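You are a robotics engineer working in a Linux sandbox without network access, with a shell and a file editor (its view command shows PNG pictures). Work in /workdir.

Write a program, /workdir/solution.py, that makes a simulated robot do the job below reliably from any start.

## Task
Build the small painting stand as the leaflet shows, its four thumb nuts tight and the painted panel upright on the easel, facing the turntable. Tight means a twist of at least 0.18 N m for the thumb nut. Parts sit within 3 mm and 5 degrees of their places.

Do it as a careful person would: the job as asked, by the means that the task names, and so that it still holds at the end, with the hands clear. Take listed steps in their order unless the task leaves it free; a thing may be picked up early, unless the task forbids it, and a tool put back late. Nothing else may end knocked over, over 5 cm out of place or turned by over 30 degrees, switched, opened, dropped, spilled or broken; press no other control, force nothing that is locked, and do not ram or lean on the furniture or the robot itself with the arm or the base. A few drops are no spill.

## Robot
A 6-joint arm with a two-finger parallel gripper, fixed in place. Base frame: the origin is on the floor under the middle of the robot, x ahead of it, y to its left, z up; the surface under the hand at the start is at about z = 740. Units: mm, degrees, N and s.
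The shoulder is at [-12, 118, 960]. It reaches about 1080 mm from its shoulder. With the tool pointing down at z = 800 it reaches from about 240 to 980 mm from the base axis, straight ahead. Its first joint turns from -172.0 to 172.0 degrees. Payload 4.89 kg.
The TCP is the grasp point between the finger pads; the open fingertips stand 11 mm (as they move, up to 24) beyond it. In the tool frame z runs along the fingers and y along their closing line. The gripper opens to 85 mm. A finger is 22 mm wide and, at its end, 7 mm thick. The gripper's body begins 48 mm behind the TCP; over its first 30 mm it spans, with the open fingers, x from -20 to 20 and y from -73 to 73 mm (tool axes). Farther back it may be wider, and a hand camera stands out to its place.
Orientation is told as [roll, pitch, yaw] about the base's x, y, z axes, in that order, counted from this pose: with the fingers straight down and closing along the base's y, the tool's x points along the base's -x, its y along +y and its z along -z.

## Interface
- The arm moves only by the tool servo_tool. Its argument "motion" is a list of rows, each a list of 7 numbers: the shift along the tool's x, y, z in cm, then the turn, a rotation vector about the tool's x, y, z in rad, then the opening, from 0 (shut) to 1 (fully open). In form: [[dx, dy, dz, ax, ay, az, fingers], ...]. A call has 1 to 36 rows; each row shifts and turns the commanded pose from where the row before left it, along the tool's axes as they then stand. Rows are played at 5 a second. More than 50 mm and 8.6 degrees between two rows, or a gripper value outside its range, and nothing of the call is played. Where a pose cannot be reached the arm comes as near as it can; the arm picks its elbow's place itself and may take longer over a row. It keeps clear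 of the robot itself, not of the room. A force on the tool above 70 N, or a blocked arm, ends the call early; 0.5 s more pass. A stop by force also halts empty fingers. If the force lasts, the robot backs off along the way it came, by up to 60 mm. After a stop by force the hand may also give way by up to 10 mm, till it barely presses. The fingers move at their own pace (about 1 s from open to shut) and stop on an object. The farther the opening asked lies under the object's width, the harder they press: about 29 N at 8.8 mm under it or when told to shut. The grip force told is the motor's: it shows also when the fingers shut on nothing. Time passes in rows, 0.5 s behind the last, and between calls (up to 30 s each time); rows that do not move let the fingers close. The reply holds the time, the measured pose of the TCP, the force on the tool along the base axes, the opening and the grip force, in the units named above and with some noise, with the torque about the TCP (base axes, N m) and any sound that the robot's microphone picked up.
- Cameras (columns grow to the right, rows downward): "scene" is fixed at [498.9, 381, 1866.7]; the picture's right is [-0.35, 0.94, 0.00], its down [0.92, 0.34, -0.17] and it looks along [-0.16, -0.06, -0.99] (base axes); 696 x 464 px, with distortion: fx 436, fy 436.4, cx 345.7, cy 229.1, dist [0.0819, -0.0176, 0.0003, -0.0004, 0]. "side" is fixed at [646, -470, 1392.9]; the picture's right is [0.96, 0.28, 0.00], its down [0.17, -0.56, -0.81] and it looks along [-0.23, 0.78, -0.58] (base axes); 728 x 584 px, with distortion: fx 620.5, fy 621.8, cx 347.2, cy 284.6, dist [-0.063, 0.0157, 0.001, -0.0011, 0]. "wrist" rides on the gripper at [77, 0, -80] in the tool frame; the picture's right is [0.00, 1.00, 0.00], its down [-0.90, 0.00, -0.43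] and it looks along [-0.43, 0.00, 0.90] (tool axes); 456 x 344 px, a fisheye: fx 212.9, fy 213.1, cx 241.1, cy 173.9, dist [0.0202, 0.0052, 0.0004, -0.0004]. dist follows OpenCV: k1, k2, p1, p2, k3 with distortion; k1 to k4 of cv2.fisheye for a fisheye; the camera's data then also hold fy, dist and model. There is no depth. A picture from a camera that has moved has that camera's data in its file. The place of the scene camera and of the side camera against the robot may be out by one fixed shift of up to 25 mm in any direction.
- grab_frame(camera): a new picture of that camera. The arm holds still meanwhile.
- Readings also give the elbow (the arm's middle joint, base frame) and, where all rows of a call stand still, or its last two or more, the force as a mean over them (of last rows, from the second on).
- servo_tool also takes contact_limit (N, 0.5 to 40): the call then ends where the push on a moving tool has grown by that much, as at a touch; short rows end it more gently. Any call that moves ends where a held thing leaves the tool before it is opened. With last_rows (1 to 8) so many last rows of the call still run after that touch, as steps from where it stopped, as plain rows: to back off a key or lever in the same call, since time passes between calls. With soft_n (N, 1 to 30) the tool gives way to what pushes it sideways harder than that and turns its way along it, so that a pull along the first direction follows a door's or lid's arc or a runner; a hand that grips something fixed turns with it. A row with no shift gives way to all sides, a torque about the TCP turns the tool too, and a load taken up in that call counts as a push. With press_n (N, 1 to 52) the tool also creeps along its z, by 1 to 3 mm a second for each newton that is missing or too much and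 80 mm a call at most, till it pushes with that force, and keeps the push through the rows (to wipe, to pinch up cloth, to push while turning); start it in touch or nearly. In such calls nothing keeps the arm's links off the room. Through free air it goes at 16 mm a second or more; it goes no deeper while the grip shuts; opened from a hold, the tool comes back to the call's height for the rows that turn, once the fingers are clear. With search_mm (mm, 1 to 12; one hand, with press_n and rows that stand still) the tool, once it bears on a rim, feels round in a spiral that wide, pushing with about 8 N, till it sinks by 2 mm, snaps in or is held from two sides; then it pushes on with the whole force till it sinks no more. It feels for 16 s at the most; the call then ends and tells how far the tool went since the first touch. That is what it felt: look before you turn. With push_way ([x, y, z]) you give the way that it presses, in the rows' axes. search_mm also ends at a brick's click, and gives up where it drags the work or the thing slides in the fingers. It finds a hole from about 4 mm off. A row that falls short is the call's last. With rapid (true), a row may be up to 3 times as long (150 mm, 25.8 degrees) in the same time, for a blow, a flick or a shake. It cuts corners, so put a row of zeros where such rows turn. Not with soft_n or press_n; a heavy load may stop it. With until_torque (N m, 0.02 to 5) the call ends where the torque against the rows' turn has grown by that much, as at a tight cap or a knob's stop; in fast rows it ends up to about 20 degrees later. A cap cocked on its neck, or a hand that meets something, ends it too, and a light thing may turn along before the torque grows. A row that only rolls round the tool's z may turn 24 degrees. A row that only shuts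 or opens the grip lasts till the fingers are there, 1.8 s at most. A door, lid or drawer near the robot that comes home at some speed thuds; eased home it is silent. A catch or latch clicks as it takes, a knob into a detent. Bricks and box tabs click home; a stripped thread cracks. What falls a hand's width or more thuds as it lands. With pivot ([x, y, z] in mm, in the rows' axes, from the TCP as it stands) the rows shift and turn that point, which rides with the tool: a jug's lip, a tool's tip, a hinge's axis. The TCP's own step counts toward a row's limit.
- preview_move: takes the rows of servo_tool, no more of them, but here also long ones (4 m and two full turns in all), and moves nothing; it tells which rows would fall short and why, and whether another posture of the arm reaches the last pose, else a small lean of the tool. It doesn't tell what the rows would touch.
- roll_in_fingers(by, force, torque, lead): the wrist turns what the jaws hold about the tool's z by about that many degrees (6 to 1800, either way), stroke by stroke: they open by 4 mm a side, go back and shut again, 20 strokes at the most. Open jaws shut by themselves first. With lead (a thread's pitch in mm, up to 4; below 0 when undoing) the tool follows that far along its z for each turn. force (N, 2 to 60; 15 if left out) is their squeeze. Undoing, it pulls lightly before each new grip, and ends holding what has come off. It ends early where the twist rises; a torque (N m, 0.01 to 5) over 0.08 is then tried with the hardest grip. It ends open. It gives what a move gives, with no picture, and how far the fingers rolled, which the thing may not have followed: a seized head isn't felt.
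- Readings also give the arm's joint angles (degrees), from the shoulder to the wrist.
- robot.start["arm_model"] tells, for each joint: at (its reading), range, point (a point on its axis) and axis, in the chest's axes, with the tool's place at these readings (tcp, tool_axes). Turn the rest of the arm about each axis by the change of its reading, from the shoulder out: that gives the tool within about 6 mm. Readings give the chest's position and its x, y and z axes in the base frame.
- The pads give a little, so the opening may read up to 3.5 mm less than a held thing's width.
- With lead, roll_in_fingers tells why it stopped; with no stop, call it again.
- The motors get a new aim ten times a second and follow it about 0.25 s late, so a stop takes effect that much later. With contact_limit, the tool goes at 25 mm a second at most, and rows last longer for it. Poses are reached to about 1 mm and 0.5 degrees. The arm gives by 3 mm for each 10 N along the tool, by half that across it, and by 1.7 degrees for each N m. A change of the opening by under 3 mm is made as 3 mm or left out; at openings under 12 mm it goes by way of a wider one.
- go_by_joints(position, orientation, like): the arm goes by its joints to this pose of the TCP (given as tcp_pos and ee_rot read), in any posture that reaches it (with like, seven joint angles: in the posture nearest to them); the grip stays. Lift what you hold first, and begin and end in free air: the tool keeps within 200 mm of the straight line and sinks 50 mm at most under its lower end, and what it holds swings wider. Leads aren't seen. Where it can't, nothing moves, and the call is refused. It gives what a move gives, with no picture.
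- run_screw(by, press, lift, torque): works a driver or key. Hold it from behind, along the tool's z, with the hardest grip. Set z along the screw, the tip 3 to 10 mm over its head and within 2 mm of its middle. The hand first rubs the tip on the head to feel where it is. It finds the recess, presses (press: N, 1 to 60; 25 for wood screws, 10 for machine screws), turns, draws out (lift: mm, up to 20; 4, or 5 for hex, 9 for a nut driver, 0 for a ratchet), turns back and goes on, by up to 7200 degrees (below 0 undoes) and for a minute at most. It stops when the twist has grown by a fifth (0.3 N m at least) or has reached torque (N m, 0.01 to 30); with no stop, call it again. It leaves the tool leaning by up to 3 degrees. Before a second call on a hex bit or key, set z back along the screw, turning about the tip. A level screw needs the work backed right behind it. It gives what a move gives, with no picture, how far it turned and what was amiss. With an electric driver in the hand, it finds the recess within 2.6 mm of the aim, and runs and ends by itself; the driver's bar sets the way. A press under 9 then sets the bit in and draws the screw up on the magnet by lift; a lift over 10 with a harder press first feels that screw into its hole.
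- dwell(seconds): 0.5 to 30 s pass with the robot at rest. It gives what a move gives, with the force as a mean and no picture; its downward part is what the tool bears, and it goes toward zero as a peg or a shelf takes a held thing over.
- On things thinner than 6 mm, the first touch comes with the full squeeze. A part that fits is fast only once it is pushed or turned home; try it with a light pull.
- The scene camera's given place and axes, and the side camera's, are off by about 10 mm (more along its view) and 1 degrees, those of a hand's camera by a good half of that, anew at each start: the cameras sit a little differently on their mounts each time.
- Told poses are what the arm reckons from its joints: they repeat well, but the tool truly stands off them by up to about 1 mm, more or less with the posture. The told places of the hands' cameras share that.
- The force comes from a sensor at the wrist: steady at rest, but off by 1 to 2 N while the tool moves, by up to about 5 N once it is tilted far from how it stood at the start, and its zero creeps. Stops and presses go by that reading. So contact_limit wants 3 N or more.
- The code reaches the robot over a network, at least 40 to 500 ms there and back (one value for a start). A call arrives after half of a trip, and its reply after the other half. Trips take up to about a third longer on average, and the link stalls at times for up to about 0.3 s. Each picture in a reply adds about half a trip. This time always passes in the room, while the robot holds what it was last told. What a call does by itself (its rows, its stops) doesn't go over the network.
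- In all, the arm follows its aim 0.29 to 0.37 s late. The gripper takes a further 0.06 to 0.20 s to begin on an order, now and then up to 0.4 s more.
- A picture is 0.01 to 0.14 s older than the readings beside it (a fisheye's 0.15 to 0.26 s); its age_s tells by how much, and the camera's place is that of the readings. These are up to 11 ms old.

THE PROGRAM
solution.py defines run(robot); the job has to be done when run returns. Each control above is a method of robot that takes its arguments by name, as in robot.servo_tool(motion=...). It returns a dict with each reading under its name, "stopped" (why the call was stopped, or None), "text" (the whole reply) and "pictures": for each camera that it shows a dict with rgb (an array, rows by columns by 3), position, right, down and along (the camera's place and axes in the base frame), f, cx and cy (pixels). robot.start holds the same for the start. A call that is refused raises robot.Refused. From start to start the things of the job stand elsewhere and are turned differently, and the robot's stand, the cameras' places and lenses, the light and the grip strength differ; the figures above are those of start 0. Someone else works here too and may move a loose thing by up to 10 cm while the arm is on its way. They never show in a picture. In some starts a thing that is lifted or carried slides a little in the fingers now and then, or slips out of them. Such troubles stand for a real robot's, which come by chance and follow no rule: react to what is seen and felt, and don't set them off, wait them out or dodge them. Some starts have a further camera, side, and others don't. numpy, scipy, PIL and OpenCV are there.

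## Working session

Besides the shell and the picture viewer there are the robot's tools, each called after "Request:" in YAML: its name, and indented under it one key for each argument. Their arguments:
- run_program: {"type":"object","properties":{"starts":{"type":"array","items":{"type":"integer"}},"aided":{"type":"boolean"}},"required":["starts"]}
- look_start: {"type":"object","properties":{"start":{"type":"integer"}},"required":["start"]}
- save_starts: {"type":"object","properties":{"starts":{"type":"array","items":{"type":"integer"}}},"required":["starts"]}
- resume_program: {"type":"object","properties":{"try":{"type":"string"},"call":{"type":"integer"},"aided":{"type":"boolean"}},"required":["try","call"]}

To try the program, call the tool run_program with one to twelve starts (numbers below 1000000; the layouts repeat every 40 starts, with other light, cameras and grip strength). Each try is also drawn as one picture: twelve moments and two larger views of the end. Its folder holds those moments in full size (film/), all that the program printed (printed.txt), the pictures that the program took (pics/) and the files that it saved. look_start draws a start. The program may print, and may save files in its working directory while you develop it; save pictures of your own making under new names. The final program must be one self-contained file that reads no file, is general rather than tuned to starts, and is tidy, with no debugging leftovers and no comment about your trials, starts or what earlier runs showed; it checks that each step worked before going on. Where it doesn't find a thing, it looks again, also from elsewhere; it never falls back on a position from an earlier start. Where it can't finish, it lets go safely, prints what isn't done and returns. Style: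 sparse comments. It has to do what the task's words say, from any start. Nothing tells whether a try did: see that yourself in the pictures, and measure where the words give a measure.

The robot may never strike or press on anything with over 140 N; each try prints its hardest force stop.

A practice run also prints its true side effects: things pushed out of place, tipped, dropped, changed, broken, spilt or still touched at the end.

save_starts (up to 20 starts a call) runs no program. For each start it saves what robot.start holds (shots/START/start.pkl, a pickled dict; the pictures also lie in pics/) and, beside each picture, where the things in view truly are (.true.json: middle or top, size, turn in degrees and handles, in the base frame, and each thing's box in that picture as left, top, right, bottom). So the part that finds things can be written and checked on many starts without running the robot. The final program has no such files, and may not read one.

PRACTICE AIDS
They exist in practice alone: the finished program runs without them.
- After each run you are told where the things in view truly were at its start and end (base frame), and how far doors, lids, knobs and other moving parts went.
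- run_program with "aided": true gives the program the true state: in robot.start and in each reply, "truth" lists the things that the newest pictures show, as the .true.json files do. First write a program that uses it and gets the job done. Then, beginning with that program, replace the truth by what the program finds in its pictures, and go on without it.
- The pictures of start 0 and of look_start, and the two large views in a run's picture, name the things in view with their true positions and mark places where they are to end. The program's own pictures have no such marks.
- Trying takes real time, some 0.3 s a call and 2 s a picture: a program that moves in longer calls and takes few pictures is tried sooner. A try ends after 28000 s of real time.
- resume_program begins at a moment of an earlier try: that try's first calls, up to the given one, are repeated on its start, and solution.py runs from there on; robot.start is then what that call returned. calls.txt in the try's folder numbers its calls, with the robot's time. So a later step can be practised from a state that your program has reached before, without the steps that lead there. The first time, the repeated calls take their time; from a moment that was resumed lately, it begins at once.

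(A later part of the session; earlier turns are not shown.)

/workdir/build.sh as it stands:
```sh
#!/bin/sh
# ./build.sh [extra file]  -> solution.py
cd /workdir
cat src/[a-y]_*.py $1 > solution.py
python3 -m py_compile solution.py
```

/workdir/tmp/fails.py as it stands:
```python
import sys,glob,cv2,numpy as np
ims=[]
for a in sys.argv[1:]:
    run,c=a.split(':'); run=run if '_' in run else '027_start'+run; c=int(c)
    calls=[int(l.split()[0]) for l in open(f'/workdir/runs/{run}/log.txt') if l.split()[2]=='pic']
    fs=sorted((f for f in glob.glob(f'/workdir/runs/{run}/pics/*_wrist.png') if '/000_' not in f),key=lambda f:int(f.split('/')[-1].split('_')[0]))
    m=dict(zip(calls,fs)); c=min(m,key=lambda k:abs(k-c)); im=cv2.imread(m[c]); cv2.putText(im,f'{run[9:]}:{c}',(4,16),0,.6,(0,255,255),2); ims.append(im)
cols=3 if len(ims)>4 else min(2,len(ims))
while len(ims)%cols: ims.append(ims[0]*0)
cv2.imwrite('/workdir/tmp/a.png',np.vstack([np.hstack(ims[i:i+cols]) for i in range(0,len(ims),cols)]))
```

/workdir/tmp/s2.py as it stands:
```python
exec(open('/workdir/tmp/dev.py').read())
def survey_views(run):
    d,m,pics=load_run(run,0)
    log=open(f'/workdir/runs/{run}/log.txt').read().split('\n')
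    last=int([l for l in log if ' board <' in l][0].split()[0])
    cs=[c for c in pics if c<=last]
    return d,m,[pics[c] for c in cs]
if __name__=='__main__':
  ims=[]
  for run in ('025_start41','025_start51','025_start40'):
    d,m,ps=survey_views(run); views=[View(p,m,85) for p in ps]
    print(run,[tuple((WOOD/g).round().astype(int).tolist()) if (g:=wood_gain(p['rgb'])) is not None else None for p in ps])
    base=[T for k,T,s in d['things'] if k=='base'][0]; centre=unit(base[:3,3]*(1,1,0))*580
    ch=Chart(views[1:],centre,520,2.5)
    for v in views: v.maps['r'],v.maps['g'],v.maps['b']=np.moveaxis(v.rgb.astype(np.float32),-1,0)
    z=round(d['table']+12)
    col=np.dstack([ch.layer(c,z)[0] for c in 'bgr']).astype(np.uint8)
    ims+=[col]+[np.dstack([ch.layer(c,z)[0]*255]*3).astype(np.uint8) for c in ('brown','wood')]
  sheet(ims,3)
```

```bash
cd /workdir && cat src/m_job.py
```

```text
# ---------------------------------------------------------------- the job

PITCH, NUT_GRIP, NUT_OPENING = 1.0, 28.4, 36
SNUG, JAMMED, TIGHT = 0.07, 0.15, (0.26, 0.22, 0.195)
PLANAR = np.array([1, 1, 0, 0, 0, 1])


class Builder(Worker):
    tight = False

    def seat(self, step):
        return self.room.all(step.support)[0].pose @ step.seat

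    def built(self):
        return [thing for thing in self.room.things if thing.seat or thing.kind == 'base']

    def shift_stand(self, change):
        for thing in self.built():
            thing.pose = rigid(change @ thing.pose)

    def follow_stand(self, views, wide=False):
        """Refits the stand's top plate and moves all that is built along with it; false if it is not there."""
        room, built = self.room, self.built()
        plate = next((deck for deck in room.all('deck') if deck.seat), room.all('base')[0])
        around = room.solids(self.held, *built)
        if self.held:
            around += [(self.held.shape, view.tool @ self.hold) for view in views]
        guesses = [plate.pose]
        if wide:
            chart = Chart(views, plate.middle, 300, 3.0)
            guesses += [T if T[:3, 0] @ plate.pose[:3, 0] > 0 else T @ HALF_TURN
                        for _, T in chart.peaks(plate.kind, UPRIGHT, plate.pose[2, 3] - 8, 2)]

        def fitted(T):
            on_it = [(shape, T @ inv(plate.pose) @ U) for shape, U in room.solids(plate, *set(room.things) - set(built))]
            return Fit(plate.kind, T, views, (2 + 6 * wide, 2 + 6 * wide, 0.5, 0.02, 0.02, 1 + 4 * wide),
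                       (9, 7, 5, 3, 2, 1.5) if wide else (2.5, 1.5, 1.5), around + on_it)

        fit = max(map(fitted, guesses), key=lambda fit: fit.edge)
        note('stand', plate.kind, fit)  #D
        if fit.count < 60:
            return not wide
        change = to_twist(inv(plate.pose) @ fit.pose) * PLANAR
        shift = np.linalg.norm(change[:2])
        if fit.edge < 0.45 + 0.1 * wide or shift > 1.5 and not wide:
            return False
        self.shift_stand(plate.pose @ from_twist(change * (1 if wide or shift > 0.8 else TRUST)) @ inv(plate.pose))
        return True

    def find_stand(self):
        base, views = self.room.all('base')[0], []
        for _ in range(3):
            views.append(self.look_at('base', shifted(base.pose, 30 * Z), views, base, *self.room.all('deck')))
            if len(views) > 1 and self.follow_stand(views, wide=True):
                return
        raise Trouble('the stand is not to be seen')

    def insert(self, step, plan):
        on_stand = inv(self.seat(step)) @ plan.place
        for just_found, search in enumerate((3, 4, 4, 6)):
            if just_found:
                self.find_stand()
            if self.follow_stand([self.hover(self.seat(step) @ on_stand, step.depth)]) or just_found:
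                if self.lower(self.seat(step) @ on_stand, step.depth, search):
                    return self.release(plan.place_opening)
                self.arm.move(shifted(self.arm.aim, (step.depth + SLIDE) * upward(plan.place)), step=10, rest=2)
        raise Trouble('it does not go in')

    def sits(self, thing, step, views):
        """Whether the views show the part in its place; it is entered there if they do."""
        T, faint = self.seat(step), step.kind in FAINT
        fit = Fit(step.kind, T, views, (3, 3, 1, 1, 1, 0.01 if thing.shape.round else 1),
                  (3, 2, 1.5) if faint else (5, 3, 2, 1.5), self.room.solids(thing))
        note('check', step.kind, fit, inv(T) @ thing.pose)  #D
        aside, height, tilt = np.linalg.norm(fit.change[:2]), abs(fit.change[2]), np.linalg.norm(fit.change[3:5])
        if fit.count < 25:
            return thing.seat is step and len(views) > 2
        if (fit.edge < (0.45 if faint else 0.6) or aside > (7 if step.kind == 'deck' else 2.8)
                or height > 2.8 or tilt > 3):
            return False
        error = to_twist(inv(T) @ fit.pose) * PLANAR * (step.kind in ('deck', 'ring'))
        thing.pose, thing.seat = T @ from_twist(np.clip(error, -0.6, 0.6)), step
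        if step.kind == 'deck':
            self.shift_stand(T @ from_twist(error) @ inv(thing.pose))
        return True

    def confirm(self, thing, step):
        """Looks whether the part sits in its place, from further sides if need be."""
        views = [self.arm.look()]
        if step.kind != 'deck' and not self.follow_stand(views):
            self.find_stand()
        while not self.sits(thing, step, views):
            if len(views) == 3:
                raise Trouble('it does not sit in its place')
            views.append(self.look_at(step.kind, self.seat(step), views, thing))

    def set_aside(self, thing, planner, plan):
        """Sets a part down elsewhere, or drags it if there is no plan for that."""
        if plan:
            self.pick(thing, plan)
            self.set_down(plan.place, plan.seat.depth, plan.place_opening)
        else:
            self.drag(thing, planner)
        if not self.inspect(thing):
            raise Trouble(f'the {thing.kind} is not where it was put')

    def clear_way(self, step):
        """Sets aside the loose parts that would be hit or covered in this step."""
        place = Obstacles([(SHAPES[step.kind], self.seat(step))])

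        def in_the_way(thing):
            P = apply(thing.pose, thing.shape.P)
            return not thing.seat and min(place.gap(P + rise * Z, 9) for rise in range(0, 50, 8)) < 8

        for thing in self.room.all(*STOCK.keys() - {step.kind}):
            if in_the_way(thing) and self.inspect(thing):
                planner = functools.partial(plan_aside, self.arm, self.room, thing)
                for _ in range(3):
                    if in_the_way(thing):
                        note('aside', thing.kind)  #D
                        self.set_aside(thing, planner, planner())

    def fit_part(self, step):
        self.clear_way(step)
        thing = self.find(step.kind)
        thing.tries += 1
        if any(max(apart(T, self.seat(step))) < 3 + 5 * thing.shape.round for T in twins(step.kind, thing.pose)):
            try:
                return self.confirm(thing, step)
            except Trouble:
                pass
        for _ in range(5):
            seat = Seat(self.seat(step), step.depth)
            planner = functools.partial(plan_move, self.arm, self.room, thing, seat)
            plan = planner()
            if plan and plan.seat is seat:
                self.pick(thing, plan)
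                self.insert(step, plan)
                return self.confirm(thing, step)
            self.set_aside(thing, planner, plan)
        raise Trouble('no grip suits it')

    def reach_nut(self, nut):
        """Puts the open fingers round a nut on its stud; returns the angle that they are free to turn."""
        arm, skin = self.arm, hand_skin(NUT_OPENING)
        T = tool_pose(apply(nut.pose, (0, 0, NUT_GRIP)), heading(nut.pose[:3, 3]))
        last_joint = arm.linkage.solve(T)[0][5]
        around = Obstacles(self.room.solids(*self.room.all('base', 'deck', 'ring', 'nut', 'rib')))
        poses = [T @ pose(R=turn(Z, q - last_joint)) for q in range(-160, 161, 5)]
        gaps = [arm.clearance(U, skin, around) for U in poses]
        strokes = [(least, [k for k, _ in run]) for least in (3, 5, 8, 14)
                   for clear, run in itertools.groupby(enumerate(gaps), lambda gap: gap[1] > least) if clear]
        _, stroke = max(strokes, key=lambda s: np.sqrt(s[0]) * (len(s[1]) - 1), default=(0, []))
        if len(stroke) < 4:
            raise Trouble('there is no room to turn it')
        self.travel(backed(poses[stroke[0]], 35), NUT_OPENING)
        if arm.move(poses[stroke[0]], contact_limit=8, rest=1):
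            raise Trouble('the fingers met something')
        return 5 * (len(stroke) - 1)

    def gap_under(self, nut):
        return nut.pose[2, 3] - self.seat(nut.seat)[2, 3] + THREAD

    def turn_nut(self, nut, degrees, torque, step):
        """Turns a nut stroke by stroke; returns how far it went and whether it took the torque."""
        arm, stroke = self.arm, min(self.reach_nut(nut), 35 * step)
        start, top, total, firm = arm.aim, nut.pose[2, 3], 0, False
        while total < degrees - 10 and not firm:
            if total:
                arm.play(arm.rolling(-stroke))
                arm.move(shifted(start, (nut.pose[2, 3] - top) * Z), rest=1)
            arm.set_fingers(0)
            if abs(arm.width - 25) > 3:
                raise Trouble('the fingers missed a nut')
            before = arm.reply['joint angles'][6]
            rows = arm.rolling(min(stroke, degrees - total), step) + [arm.row()]
            firm = 'torque' in (arm.play(rows, until_torque=torque) or '')
            turned = arm.reply['joint angles'][6] - before
            note('turn', turned, arm.force, arm.torque * 10, arm.width) if firm or step < 20 else 0  #D
            if not firm and turned < min(stroke, degrees - total) - 10:
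                raise Trouble('the hand could not turn')
            total += turned
            nut.pose = shifted(nut.pose, -Z * min(PITCH * turned / 360, self.gap_under(nut) + 0.5))
            arm.set_fingers(NUT_OPENING)
        arm.aim, arm.aim_known = arm.pose, False
        arm.move(backed(arm.aim, 35), rest=1)
        note('turned', torque, total, firm, self.gap_under(nut))  #D
        return total, firm

    def run_down(self, nut):
        degrees = (self.gap_under(nut) - 0.4) / PITCH * 360
        if degrees > 20 and self.turn_nut(nut, degrees, JAMMED, 23)[1] and self.gap_under(nut) > 1.5:
            raise Trouble('a nut jams on its thread')

    def make_snug(self, nut):
        if not self.turn_nut(nut, 720, SNUG, 8)[1]:
            raise Trouble('a nut does not come down')

    def draw_up(self, nut):
        """Turns a snug nut until it takes the torque, or a smaller one where the fingers slip; returns the turn."""
        total = 0
        for torque in TIGHT:
            turned, firm = self.turn_nut(nut, 150, torque, 2)
            total += turned
            if firm:
                return total
        raise Trouble('a nut does not take the torque')

    def tighten(self):
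        """Runs all four nuts down and then draws them up crosswise: one alone would lever the deck up."""
        nuts = [nut for k in (4, 7, 5, 6) for nut in self.room.all('nut') if nut.seat is STEPS[k]]
        for job in (self.run_down, self.make_snug):
            for nut in nuts:
                self.attempt(job, nut)
        for done in range(1, 6):
            turned = max([self.attempt(self.draw_up, nut) for nut in nuts])
            if done > 1 and turned < (8 if done == 2 else 35):
                break
        self.tight = True

    def survey_stand(self):
        deck, views = self.room.all('deck')[0], []
        for _ in range(3):
            views.append(self.look_at('deck', deck.pose, views, *self.built(), distance=280))
        if not self.follow_stand(views):
            self.find_stand()
        return views

    def review(self):
        """Looks once more at the parts that aren't bolted down, and puts back what has left its place."""
        views = self.attempt(self.survey_stand)
        for step in STEPS[BOLTED:]:
            thing = next(thing for thing in self.room.things if thing.seat is step)
            try:
                if not self.sits(thing, step, views):
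                    self.confirm(thing, step)
            except Trouble:
                thing.seat = None
                self.attempt(self.fit_part, step)

    def attempt(self, job, *arguments):
        for tries_left in reversed(range(5)):
            try:
                return job(*arguments)
            except Trouble as trouble:
                note('TROUBLE', repr(trouble))  #D
                with contextlib.suppress(Trouble):
                    self.recover(trouble)
                if isinstance(trouble, Lost) or not tries_left:
                    raise

    def build(self):
        self.attempt(self.survey)
        for step in STEPS:
            if step is STEPS[BOLTED]:
                save(self, 'tighten')  #D
                self.tighten()
            save(self, step.kind)  #D
            self.attempt(self.fit_part, step)
        save(self, 'review')  #D
        self.review()
        save(self, 'end')  #D

    def undone(self):
        missing = collections.Counter(step.kind for step in STEPS
                                      if not any(thing.seat is step for thing in self.room.things))
        return [f'fitting {count} x {kind}' for kind, count in missing.items()] + ['tightening the nuts'] * (not self.tight)

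    def park(self):
        self.travel(from_polar((560, heading(self.arm.pose[:3, 3]), self.room.table + 340, 0, 0, 0)), FULL_OPEN)


def run(robot):
    robot = Spy(robot)  #D
    builder = Builder(robot)
    try:
        builder.build()
        print('The painting stand is built.')
    except Trouble as trouble:
        print(f'Stopped, as {trouble}. Not done: {", ".join(builder.undone() or ["the last check"])}.')
    with contextlib.suppress(Trouble):
        builder.park()
```

```bash
cd /workdir && ./build.sh && cat tmp/s4.py && cat tmp/dev.py && cat tmp/h9.py && cat lg.sh
```

```text
__name__='x'
exec(open('/workdir/tmp/s2.py').read())
LOG=[]
def note(*a): LOG.append(a)
for run in sys.argv[1:]:
    t0=time.time(); LOG.clear()
    d,m0,ps=survey_views(run); m=Mount(cv2.imread(f'/workdir/runs/{run}/pics/000_wrist.png')[:,:,::-1]); m.offsets=m0.offsets
    views=[View(p,m,85) for p in ps]; room=Room(740); view=views[0]
    peaks = Chart([view], view.tool[:3, 3], 600, 4.0).peaks('base', UPRIGHT, room.table + 3, 3)
    fits = [Fit('base', T, [view], (15, 15, 15, 1.5, 1.5, 5), (8, 5, 3, 2)) for _, T in peaks]
    q=max(fit.edge * min(1, fit.count / 280) for fit in fits)
    try: take_stock(room,views[1:],best(fits).pose)
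    except Trouble as t: print(run,'TROUBLE',t)
    old=[(k,apply(T,SHAPES[k].middle)) for k,T,s in d['things']]
    out=[]
    for a in LOG:
        if hasattr(a[-1],'matches'):
            f=a[-1]; p=apply(f.pose,SHAPES[f.kind].middle); e=min([np.linalg.norm(p-q) for k,q in old if k==f.kind],default=999)
            out.append(f'{f.kind[:4]}{f.edge*100:.0f}/{f.colour*100:.0f}'+(f'!{e:.0f}' if e>5 else ''))
    print(run[4:],f'{q:.2f}',' '.join(out),len(room.all('leaflet')),len(room.spots),f'{time.time()-t0:.0f}s',flush=True)
import pickle,glob,sys,os,json
src=''.join(open(f).read() for f in sorted(glob.glob('/workdir/src/[a-y]_*.py')))
exec(compile(src,'lib','exec'),globals())
np.set_printoptions(suppress=True,precision=2,linewidth=170)
def P6_(T):
    e=Rotation.from_matrix(T[:3,:3]).as_euler('xyz',degrees=True); return np.r_[T[:3,3],e].round(2)
def draw(view,items,k=3,crop=None,raw=False):
    im=cv2.resize(view.rgb[:,:,::-1],None,fx=k,fy=k,interpolation=cv2.INTER_CUBIC)
    pts=[]
    for kind,T in items:
        m=view.match(kind,T,1.5,[(SHAPES[a],b) for a,b in items if b is not T])
        if not len(m.P): continue
        uv=view.project(apply(T,m.P)); pts.append(uv)
        for u,w,o in zip(uv,m.weight,m.off):
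            if not raw: cv2.circle(im,tuple(np.round(((u+.5)*k-.5)*16).astype(int).tolist()),14,(0,200,0) if w>0.2 and abs(o)<.8 else (0,0,255),-1,cv2.LINE_AA,4)
    if crop and pts:
        c=(np.vstack(pts).min(0)+np.vstack(pts).max(0))/2*k
        im=cv2.getRectSubPix(im,crop,(float(c[0]),float(c[1])))
    return im
def sheet(ims,cols,name='/workdir/tmp/a.png'):
    ims=list(ims)
    while len(ims)%cols: ims.append(ims[0]*0)
    cv2.imwrite(name,np.vstack([np.hstack(ims[i:i+cols]) for i in range(0,len(ims),cols)]))
def load_survey(i):
    s=pickle.load(open(f'/workdir/shots/{i}/start.pkl','rb'))
    pics,base=pickle.load(open(f'/workdir/runs/015_start{i}/survey.pkl','rb'))
    m=Mount(); m.offsets=[np.zeros(3)]; views=[View(p,m,85) for p in pics]
    if os.path.exists(f'/workdir/tmp/room{i}.pkl'):
        items,table,m.fix=pickle.load(open(f'/workdir/tmp/room{i}.pkl','rb')); m.doubt=2
    else: items=None
    return s,views,base,items
def load_run(run,ck=0,src=None):
    d=pickle.load(open(f'/workdir/runs/{src or run}/ck{ck}.pkl','rb')); m=Mount(cv2.imread(f'/workdir/runs/{run}/pics/000_wrist.png')[:,:,::-1]); m.offsets,m.fix,m.doubt,m.gain=d['mount']
    calls=[int(l.split()[0]) for l in open(f'/workdir/runs/{run}/log.txt') if l.split()[2]=='pic']
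    fs=sorted((f for f in glob.glob(f'/workdir/runs/{run}/pics/*_wrist.json') if '/000_' not in f),key=lambda f:int(f.split('/')[-1].split('_')[0])); pics={}
    for c,f in zip(calls,fs):
        p=json.load(open(f)); p['rgb']=cv2.imread(f[:-4]+'png')[:,:,::-1].copy(); pics[c]=p
    return d,m,pics
def room_of(d):
    r=Room(d['table']); r.spots=d['spots']
    for k,T,s in d['things']: r.add(k,T).seat=STEPS[s[0]] if s else None
    A=r.all('wall')[0].pose; q=r.spots[:,:2]@A[:2,:2]
    r.top=d.get('top') or (A[:2,:2],q.min(0)-35,np.r_[q[:,0].max()+35,A[:2,3]@A[:2,1]-25])
    return r
__name__='x'
exec(open('/workdir/tmp/f2.py').read())
import re
def p6pose(s):
    v=[float(x) for x in s.split()]; return pose(v[:3],Rotation.from_euler('xyz',v[3:],degrees=True).as_matrix())
def case(a):
    k,call=a.split(':'); run=k if '_' in k else '027_start'+k; k=int(run.split('start')[1])
    R.start=pickle.load(open(f'/workdir/shots/{k%40}/start.pkl','rb')); arm=Arm(R)
    L=open(f'/workdir/runs/{run}/log.txt').read(); m=re.search(rf'^ *{call} +\d+ inspect (\w+) <\[([^\]]*)\]',L,re.M); kind=m[1]
    ck=re.findall(r'STEP (\d+)',L[:m.start()])[-1]
    room=room_of(pickle.load(open(f'/workdir/runs/{run}/ck{ck}.pkl','rb'))); T=p6pose(m[2])
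    loose=[t for t in room.all(kind) if not t.seat]
    th=min(loose,key=lambda t:np.linalg.norm(t.pose[:3,3]-T[:3,3])) if loose else room.add(kind,T); th.pose=T
    step=[s for s in STEPS if s.kind==kind and not any(t.seat is s for t in room.things)][0]
    return arm,room,th,step
if sys.argv[0].endswith('h9.py'):
  for a in sys.argv[1:]:
    arm,room,th,step=case(a); src=Access(arm,room,th,sources(th))
    ok=[g for g in np.flatnonzero(np.isfinite(src.costs.min(1))) if src.best(g)[1]]
    print(a,th.kind,P6_(th.pose),'grips',len(ok),'stations',[len(s) for s in stations(room,th)],flush=True)
    chain(arm,room,th,step)
#!/bin/sh
# ./lg.sh run [pattern] [width]
grep -v -E "^ *[0-9]+ +[0-9]+ (board|ring|rack|rib|cheek|panel|turntable|cup|dish|bar|nut|pic) " /workdir/runs/$1/log.txt | grep -E "${2:-.}" | sed 's/-0\. /0 /g; s/\. / /g; s/\[ /[/g; s/ \]/]/g; s/^ *//; s/the commanded pose is now the measured one//; s/the tool went since the first touch//; s/ it sank and bears again, or is held from two sides/sank/' | cut -c1-${3:-260}
```

```bash
cd /workdir && (python3 tmp/s4.py 026_start82 026_start54 026_start58 026_start59 026_start63 026_start61 > tmp/o1.txt 2>&1 &) ; python3 tmp/s4.py 026_start76 026_start85 026_start88 026_start84 026_start52 026_start62 > tmp/o2.txt 2>&1; sleep 5; cat tmp/o1.txt tmp/o2.txt
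```

```text
start82 0.97 boar54/52 ring98/89 rack77/23 rib69/82 rib75/72 chee70/55 chee85/63 pane48/20 turn99/83 cup69/77 dish71/78 bar93/66 bar75/74 nut100/62 nut96/64 nut92/58 nut96/53 2 273 60s
start54 0.76 boar40/55 ring86/70 rack84/27 rib73/75 rib81/72 chee71/54 chee84/57 pane44/9 turn100/75 cup70/73 dish71/81 bar97/65 bar83/67 nut99/62 nut94/67 nut98/60 nut93/54 2 352 56s
start58 0.96 boar56/51 ring93/86 rack73/32 rib84/87 rib88/83 chee85/57 chee91/67 pane87/8 turn100/87 cup85/72 dish64/76 bar93/87 bar96/80 nut100/60 nut100/56 nut93/62 nut97/50 2 312 51s
start59 0.94 boar48/62 ring94/84 rack77/28 rib91/88 rib84/79 chee82/59 chee88/70 pane80/18 turn100/72 cup68/83 dish73/77 bar97/73 bar92/50 nut100/67 nut96/63 nut100/58 nut92/60 1 280 58s
start63 0.51 boar63/44 ring94/79 rack80/27 rib80/86 rib82/76 chee79/60 chee89/70 pane81/5 turn98/83 cup76/78 dish70/80 bar97/58 bar97/41 nut97/75 nut96/69 nut97/65 nut95/67 1 307 61s
start76 0.95 boar55/47 ring81/68 rack82/27 rib82/81 rib84/75 chee78/55 chee88/62 pane54/8 turn99/86 cup84/75 dish77/77 bar96/58 bar87/59 nut99/76 nut98/71 nut97/70 nut92/67 2 210 62s
start85 0.84 boar40/36 ring92/82 rack71/27 rib82/82 rib82/78 chee79/56 chee86/65 pane73/11 turn99/66 cup73/69 dish62/55 bar86/56 bar95/25 nut97/55 nut94/56 nut97/47 nut62/59 1 169 56s
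026_start88 TROUBLE the board is not to be seen
start88 0.39  0 0 13s
start84 0.32 boar43/55 ring49/58!599 rack68/25 rib64/75 rib71/72 chee69/57 chee82/60 pane76/30 turn97/66 cup79/74 dish74/57 nut98/61 nut92/62 nut95/61 nut98/60 1 91 52s
start52 0.88 boar48/61 ring94/82 rack72/30 rib72/77 rib76/74 chee74/56 chee81/63 pane35/17 turn99/77 cup77/75 dish73/85 bar97/58 bar94/62 nut100/69 nut100/65 nut96/68 nut100/56 2 299 58s
start62 0.90 boar45/63 ring94/85 rack78/26 rib81/87 rib86/80 chee83/59 chee90/71 pane77/21 turn100/73 cup86/91 dish74/81 bar98/68 bar88/70 nut96/66 nut100/61 nut98/54 nut93/48 1 273 64s
```

```bash
cd /workdir && cat tmp/f2.py; timeout 500 python3 tmp/h9.py 026_start61:582; ./lg.sh 026_start61 "STEP|TROUBLE|inspect bar|shove|aside" 200 | tail -40
```

```text
exec(open('/workdir/tmp/dev.py').read()); exec(open('/workdir/tmp/layout.py').read())
def note(*a): pass
class R: pass
def chain(arm,room,th,step):
    seat=Seat(room.all(step.support)[0].pose@step.seat,step.depth); planner=functools.partial(plan_move,arm,room,th,seat)
    for _ in range(4):
        t0=time.time(); q=planner()
        if not q:
            s=plan_drag(arm,room,th,planner); print('  shove',s and (P6_(s[0]),s[1]),round(time.time()-t0))
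            if not s: return
            th.pose=shifted(th.pose,s[1]); continue
        print('  plan',round(q.cost,1),'grip',P6_(q.grip.pose),'lean',angle((q.pick@q.grip.pose)[:3,2],-Z).round(),angle((q.place@q.grip.pose)[:3,2],-Z).round(),'hinged',q.source.flat is not None,'direct',q.seat is seat,q.pick_opening,round(time.time()-t0))
        th.pose=q.place
        if q.seat is seat: return
if __name__=='__main__':
  R.start=pickle.load(open('/workdir/shots/7/start.pkl','rb')); arm=Arm(R)
  d,m,pics=load_run('025_start47',16); room=room_of(d); th=room.all('panel')[0]
  th.pose=resting('panel',th.pose[:3,:3],*(th.middle[:2]+(-10,10)),room.floor(th.middle))
  views=[View(pics[c],m,85) for c in (692,694)]; t0=time.time(); f=identify(room,th,views); print(show(f),time.time()-t0); th.pose=painted_first(f.pose,views,th.pose); print(P6_(th.pose))
  chain(arm,room,th,STEPS[15])
  R.start=pickle.load(open('/workdir/shots/0/start.pkl','rb')); arm=Arm(R)
  for cs in ((529,531),(540,542)):
    d,m,pics=load_run('025_start40',9); room=room_of(d); th=min(room.all('cheek'),key=lambda t:np.linalg.norm(t.pose[:2,3]-(600,108)))
    th.pose=shifted(th.pose,(-8,6,12))
    views=[View(pics[c],m,85) for c in cs]; t0=time.time(); f=identify(room,th,views); print(show(f),time.time()-t0); th.pose=f.pose
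    chain(arm,room,th,STEPS[8])
  R.start=pickle.load(open('/workdir/shots/21/start.pkl','rb')); arm=Arm(R); room=true_room(21)
  for st in STEPS[:10]:
    th=[t for t in room.all(st.kind) if not t.seat]
    if th: th[0].pose=room.all(st.support)[0].pose@st.seat; th[0].seat=st
  chain(arm,room,min(room.all('bar'),key=lambda t:t.pose[2,3]),STEPS[10])
026_start61:582 bar [706.9 396.9 739.1   0.    0.  135.7] grips 0 stations [1, 24, 6, 48]
  shove (array([671.22, 431.72, 785.47, 150.  ,   0.  ,  45.7 ]), array([31.43, 32.21,  0.  ])) 5
  plan 0.2 grip [  0.     0.    32.22 180.     0.     0.  ] lean 0.0 0.0 hinged False direct True 20 0
35    97 STEP 0 rib cpu 51.67
56   143 STEP 1 rib cpu 60.22
79   184 STEP 2 deck cpu 64.70
102   226 STEP 3 ring cpu 66.44
125   272 STEP 4 nut cpu 69.31
148   315 STEP 5 nut cpu 75.74
171   359 STEP 6 nut cpu 79.93
194   401 STEP 7 nut cpu 82.43
217   446 STEP 8 tighten cpu 85.27
483  1073 STEP 9 cheek cpu 93.51
507  1134 STEP 10 cheek cpu 101.80
530  1179 STEP 11 bar cpu 106.43
536  1193 inspect bar <[663.5 330.9 750.2 0 0 -43.9] d[-0.2 -0.4 -0.3 0 0 0] e0.96 c0.91 s0.94 n161>
558  1247 inspect bar <[636.4 301.7 749.9 0 0 135.9] d[-0.5 0.3 -0.2 0 0 -0.4] e0.85 c0.74 s0.80 n254>
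575  1287 STEP 12 bar cpu 129.35
582  1311 inspect bar <[706.9 396.9 739.1 0 0 135.7] d[-0.1 -0.1 -0.2 0 0 0] e0.98 c0.52 s0.75 n275>
582  1311 shove [771.8 353.4 765.4 155 0 -44.3] [-22.2 21.6 0]
583  1337 TROUBLE Trouble('the hand met something on its way')
590  1353 inspect bar <[707 396.9 739.4 0 0 -44.5] d[0 0.1 -0.1 0 0 0.2] e0.94 c0.60 s0.77 n277>
590  1353 shove [771.8 353.1 765.7 155 0 -44.5] [-22.1 21.7 0]
591  1383 TROUBLE Trouble('the hand met something on its way')
595  1395 TROUBLE Trouble('the arm fell short of its aim')
599  1402 TROUBLE Trouble('the arm fell short of its aim')
603  1410 TROUBLE Trouble('the arm fell short of its aim')
```

```bash
cd /workdir && python3 tmp/fails.py 026_start61:582; ls shots/21/pics
```

```text
000_scene.json
000_scene.png
000_scene.true.json
000_side.json
000_side.png
000_side.true.json
000_wrist.json
000_wrist.png
000_wrist.true.json
```

View /workdir/tmp/a.png

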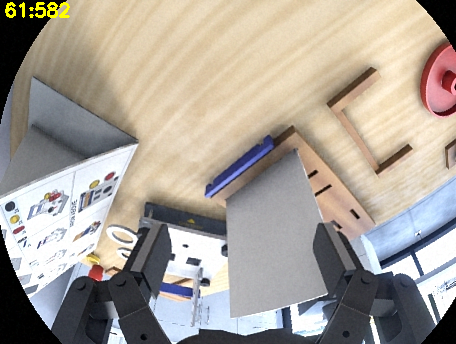

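```bash
cd /workdir && ./build.sh && cp -r src tmp/src_bak7
```

```text
(no output)
```

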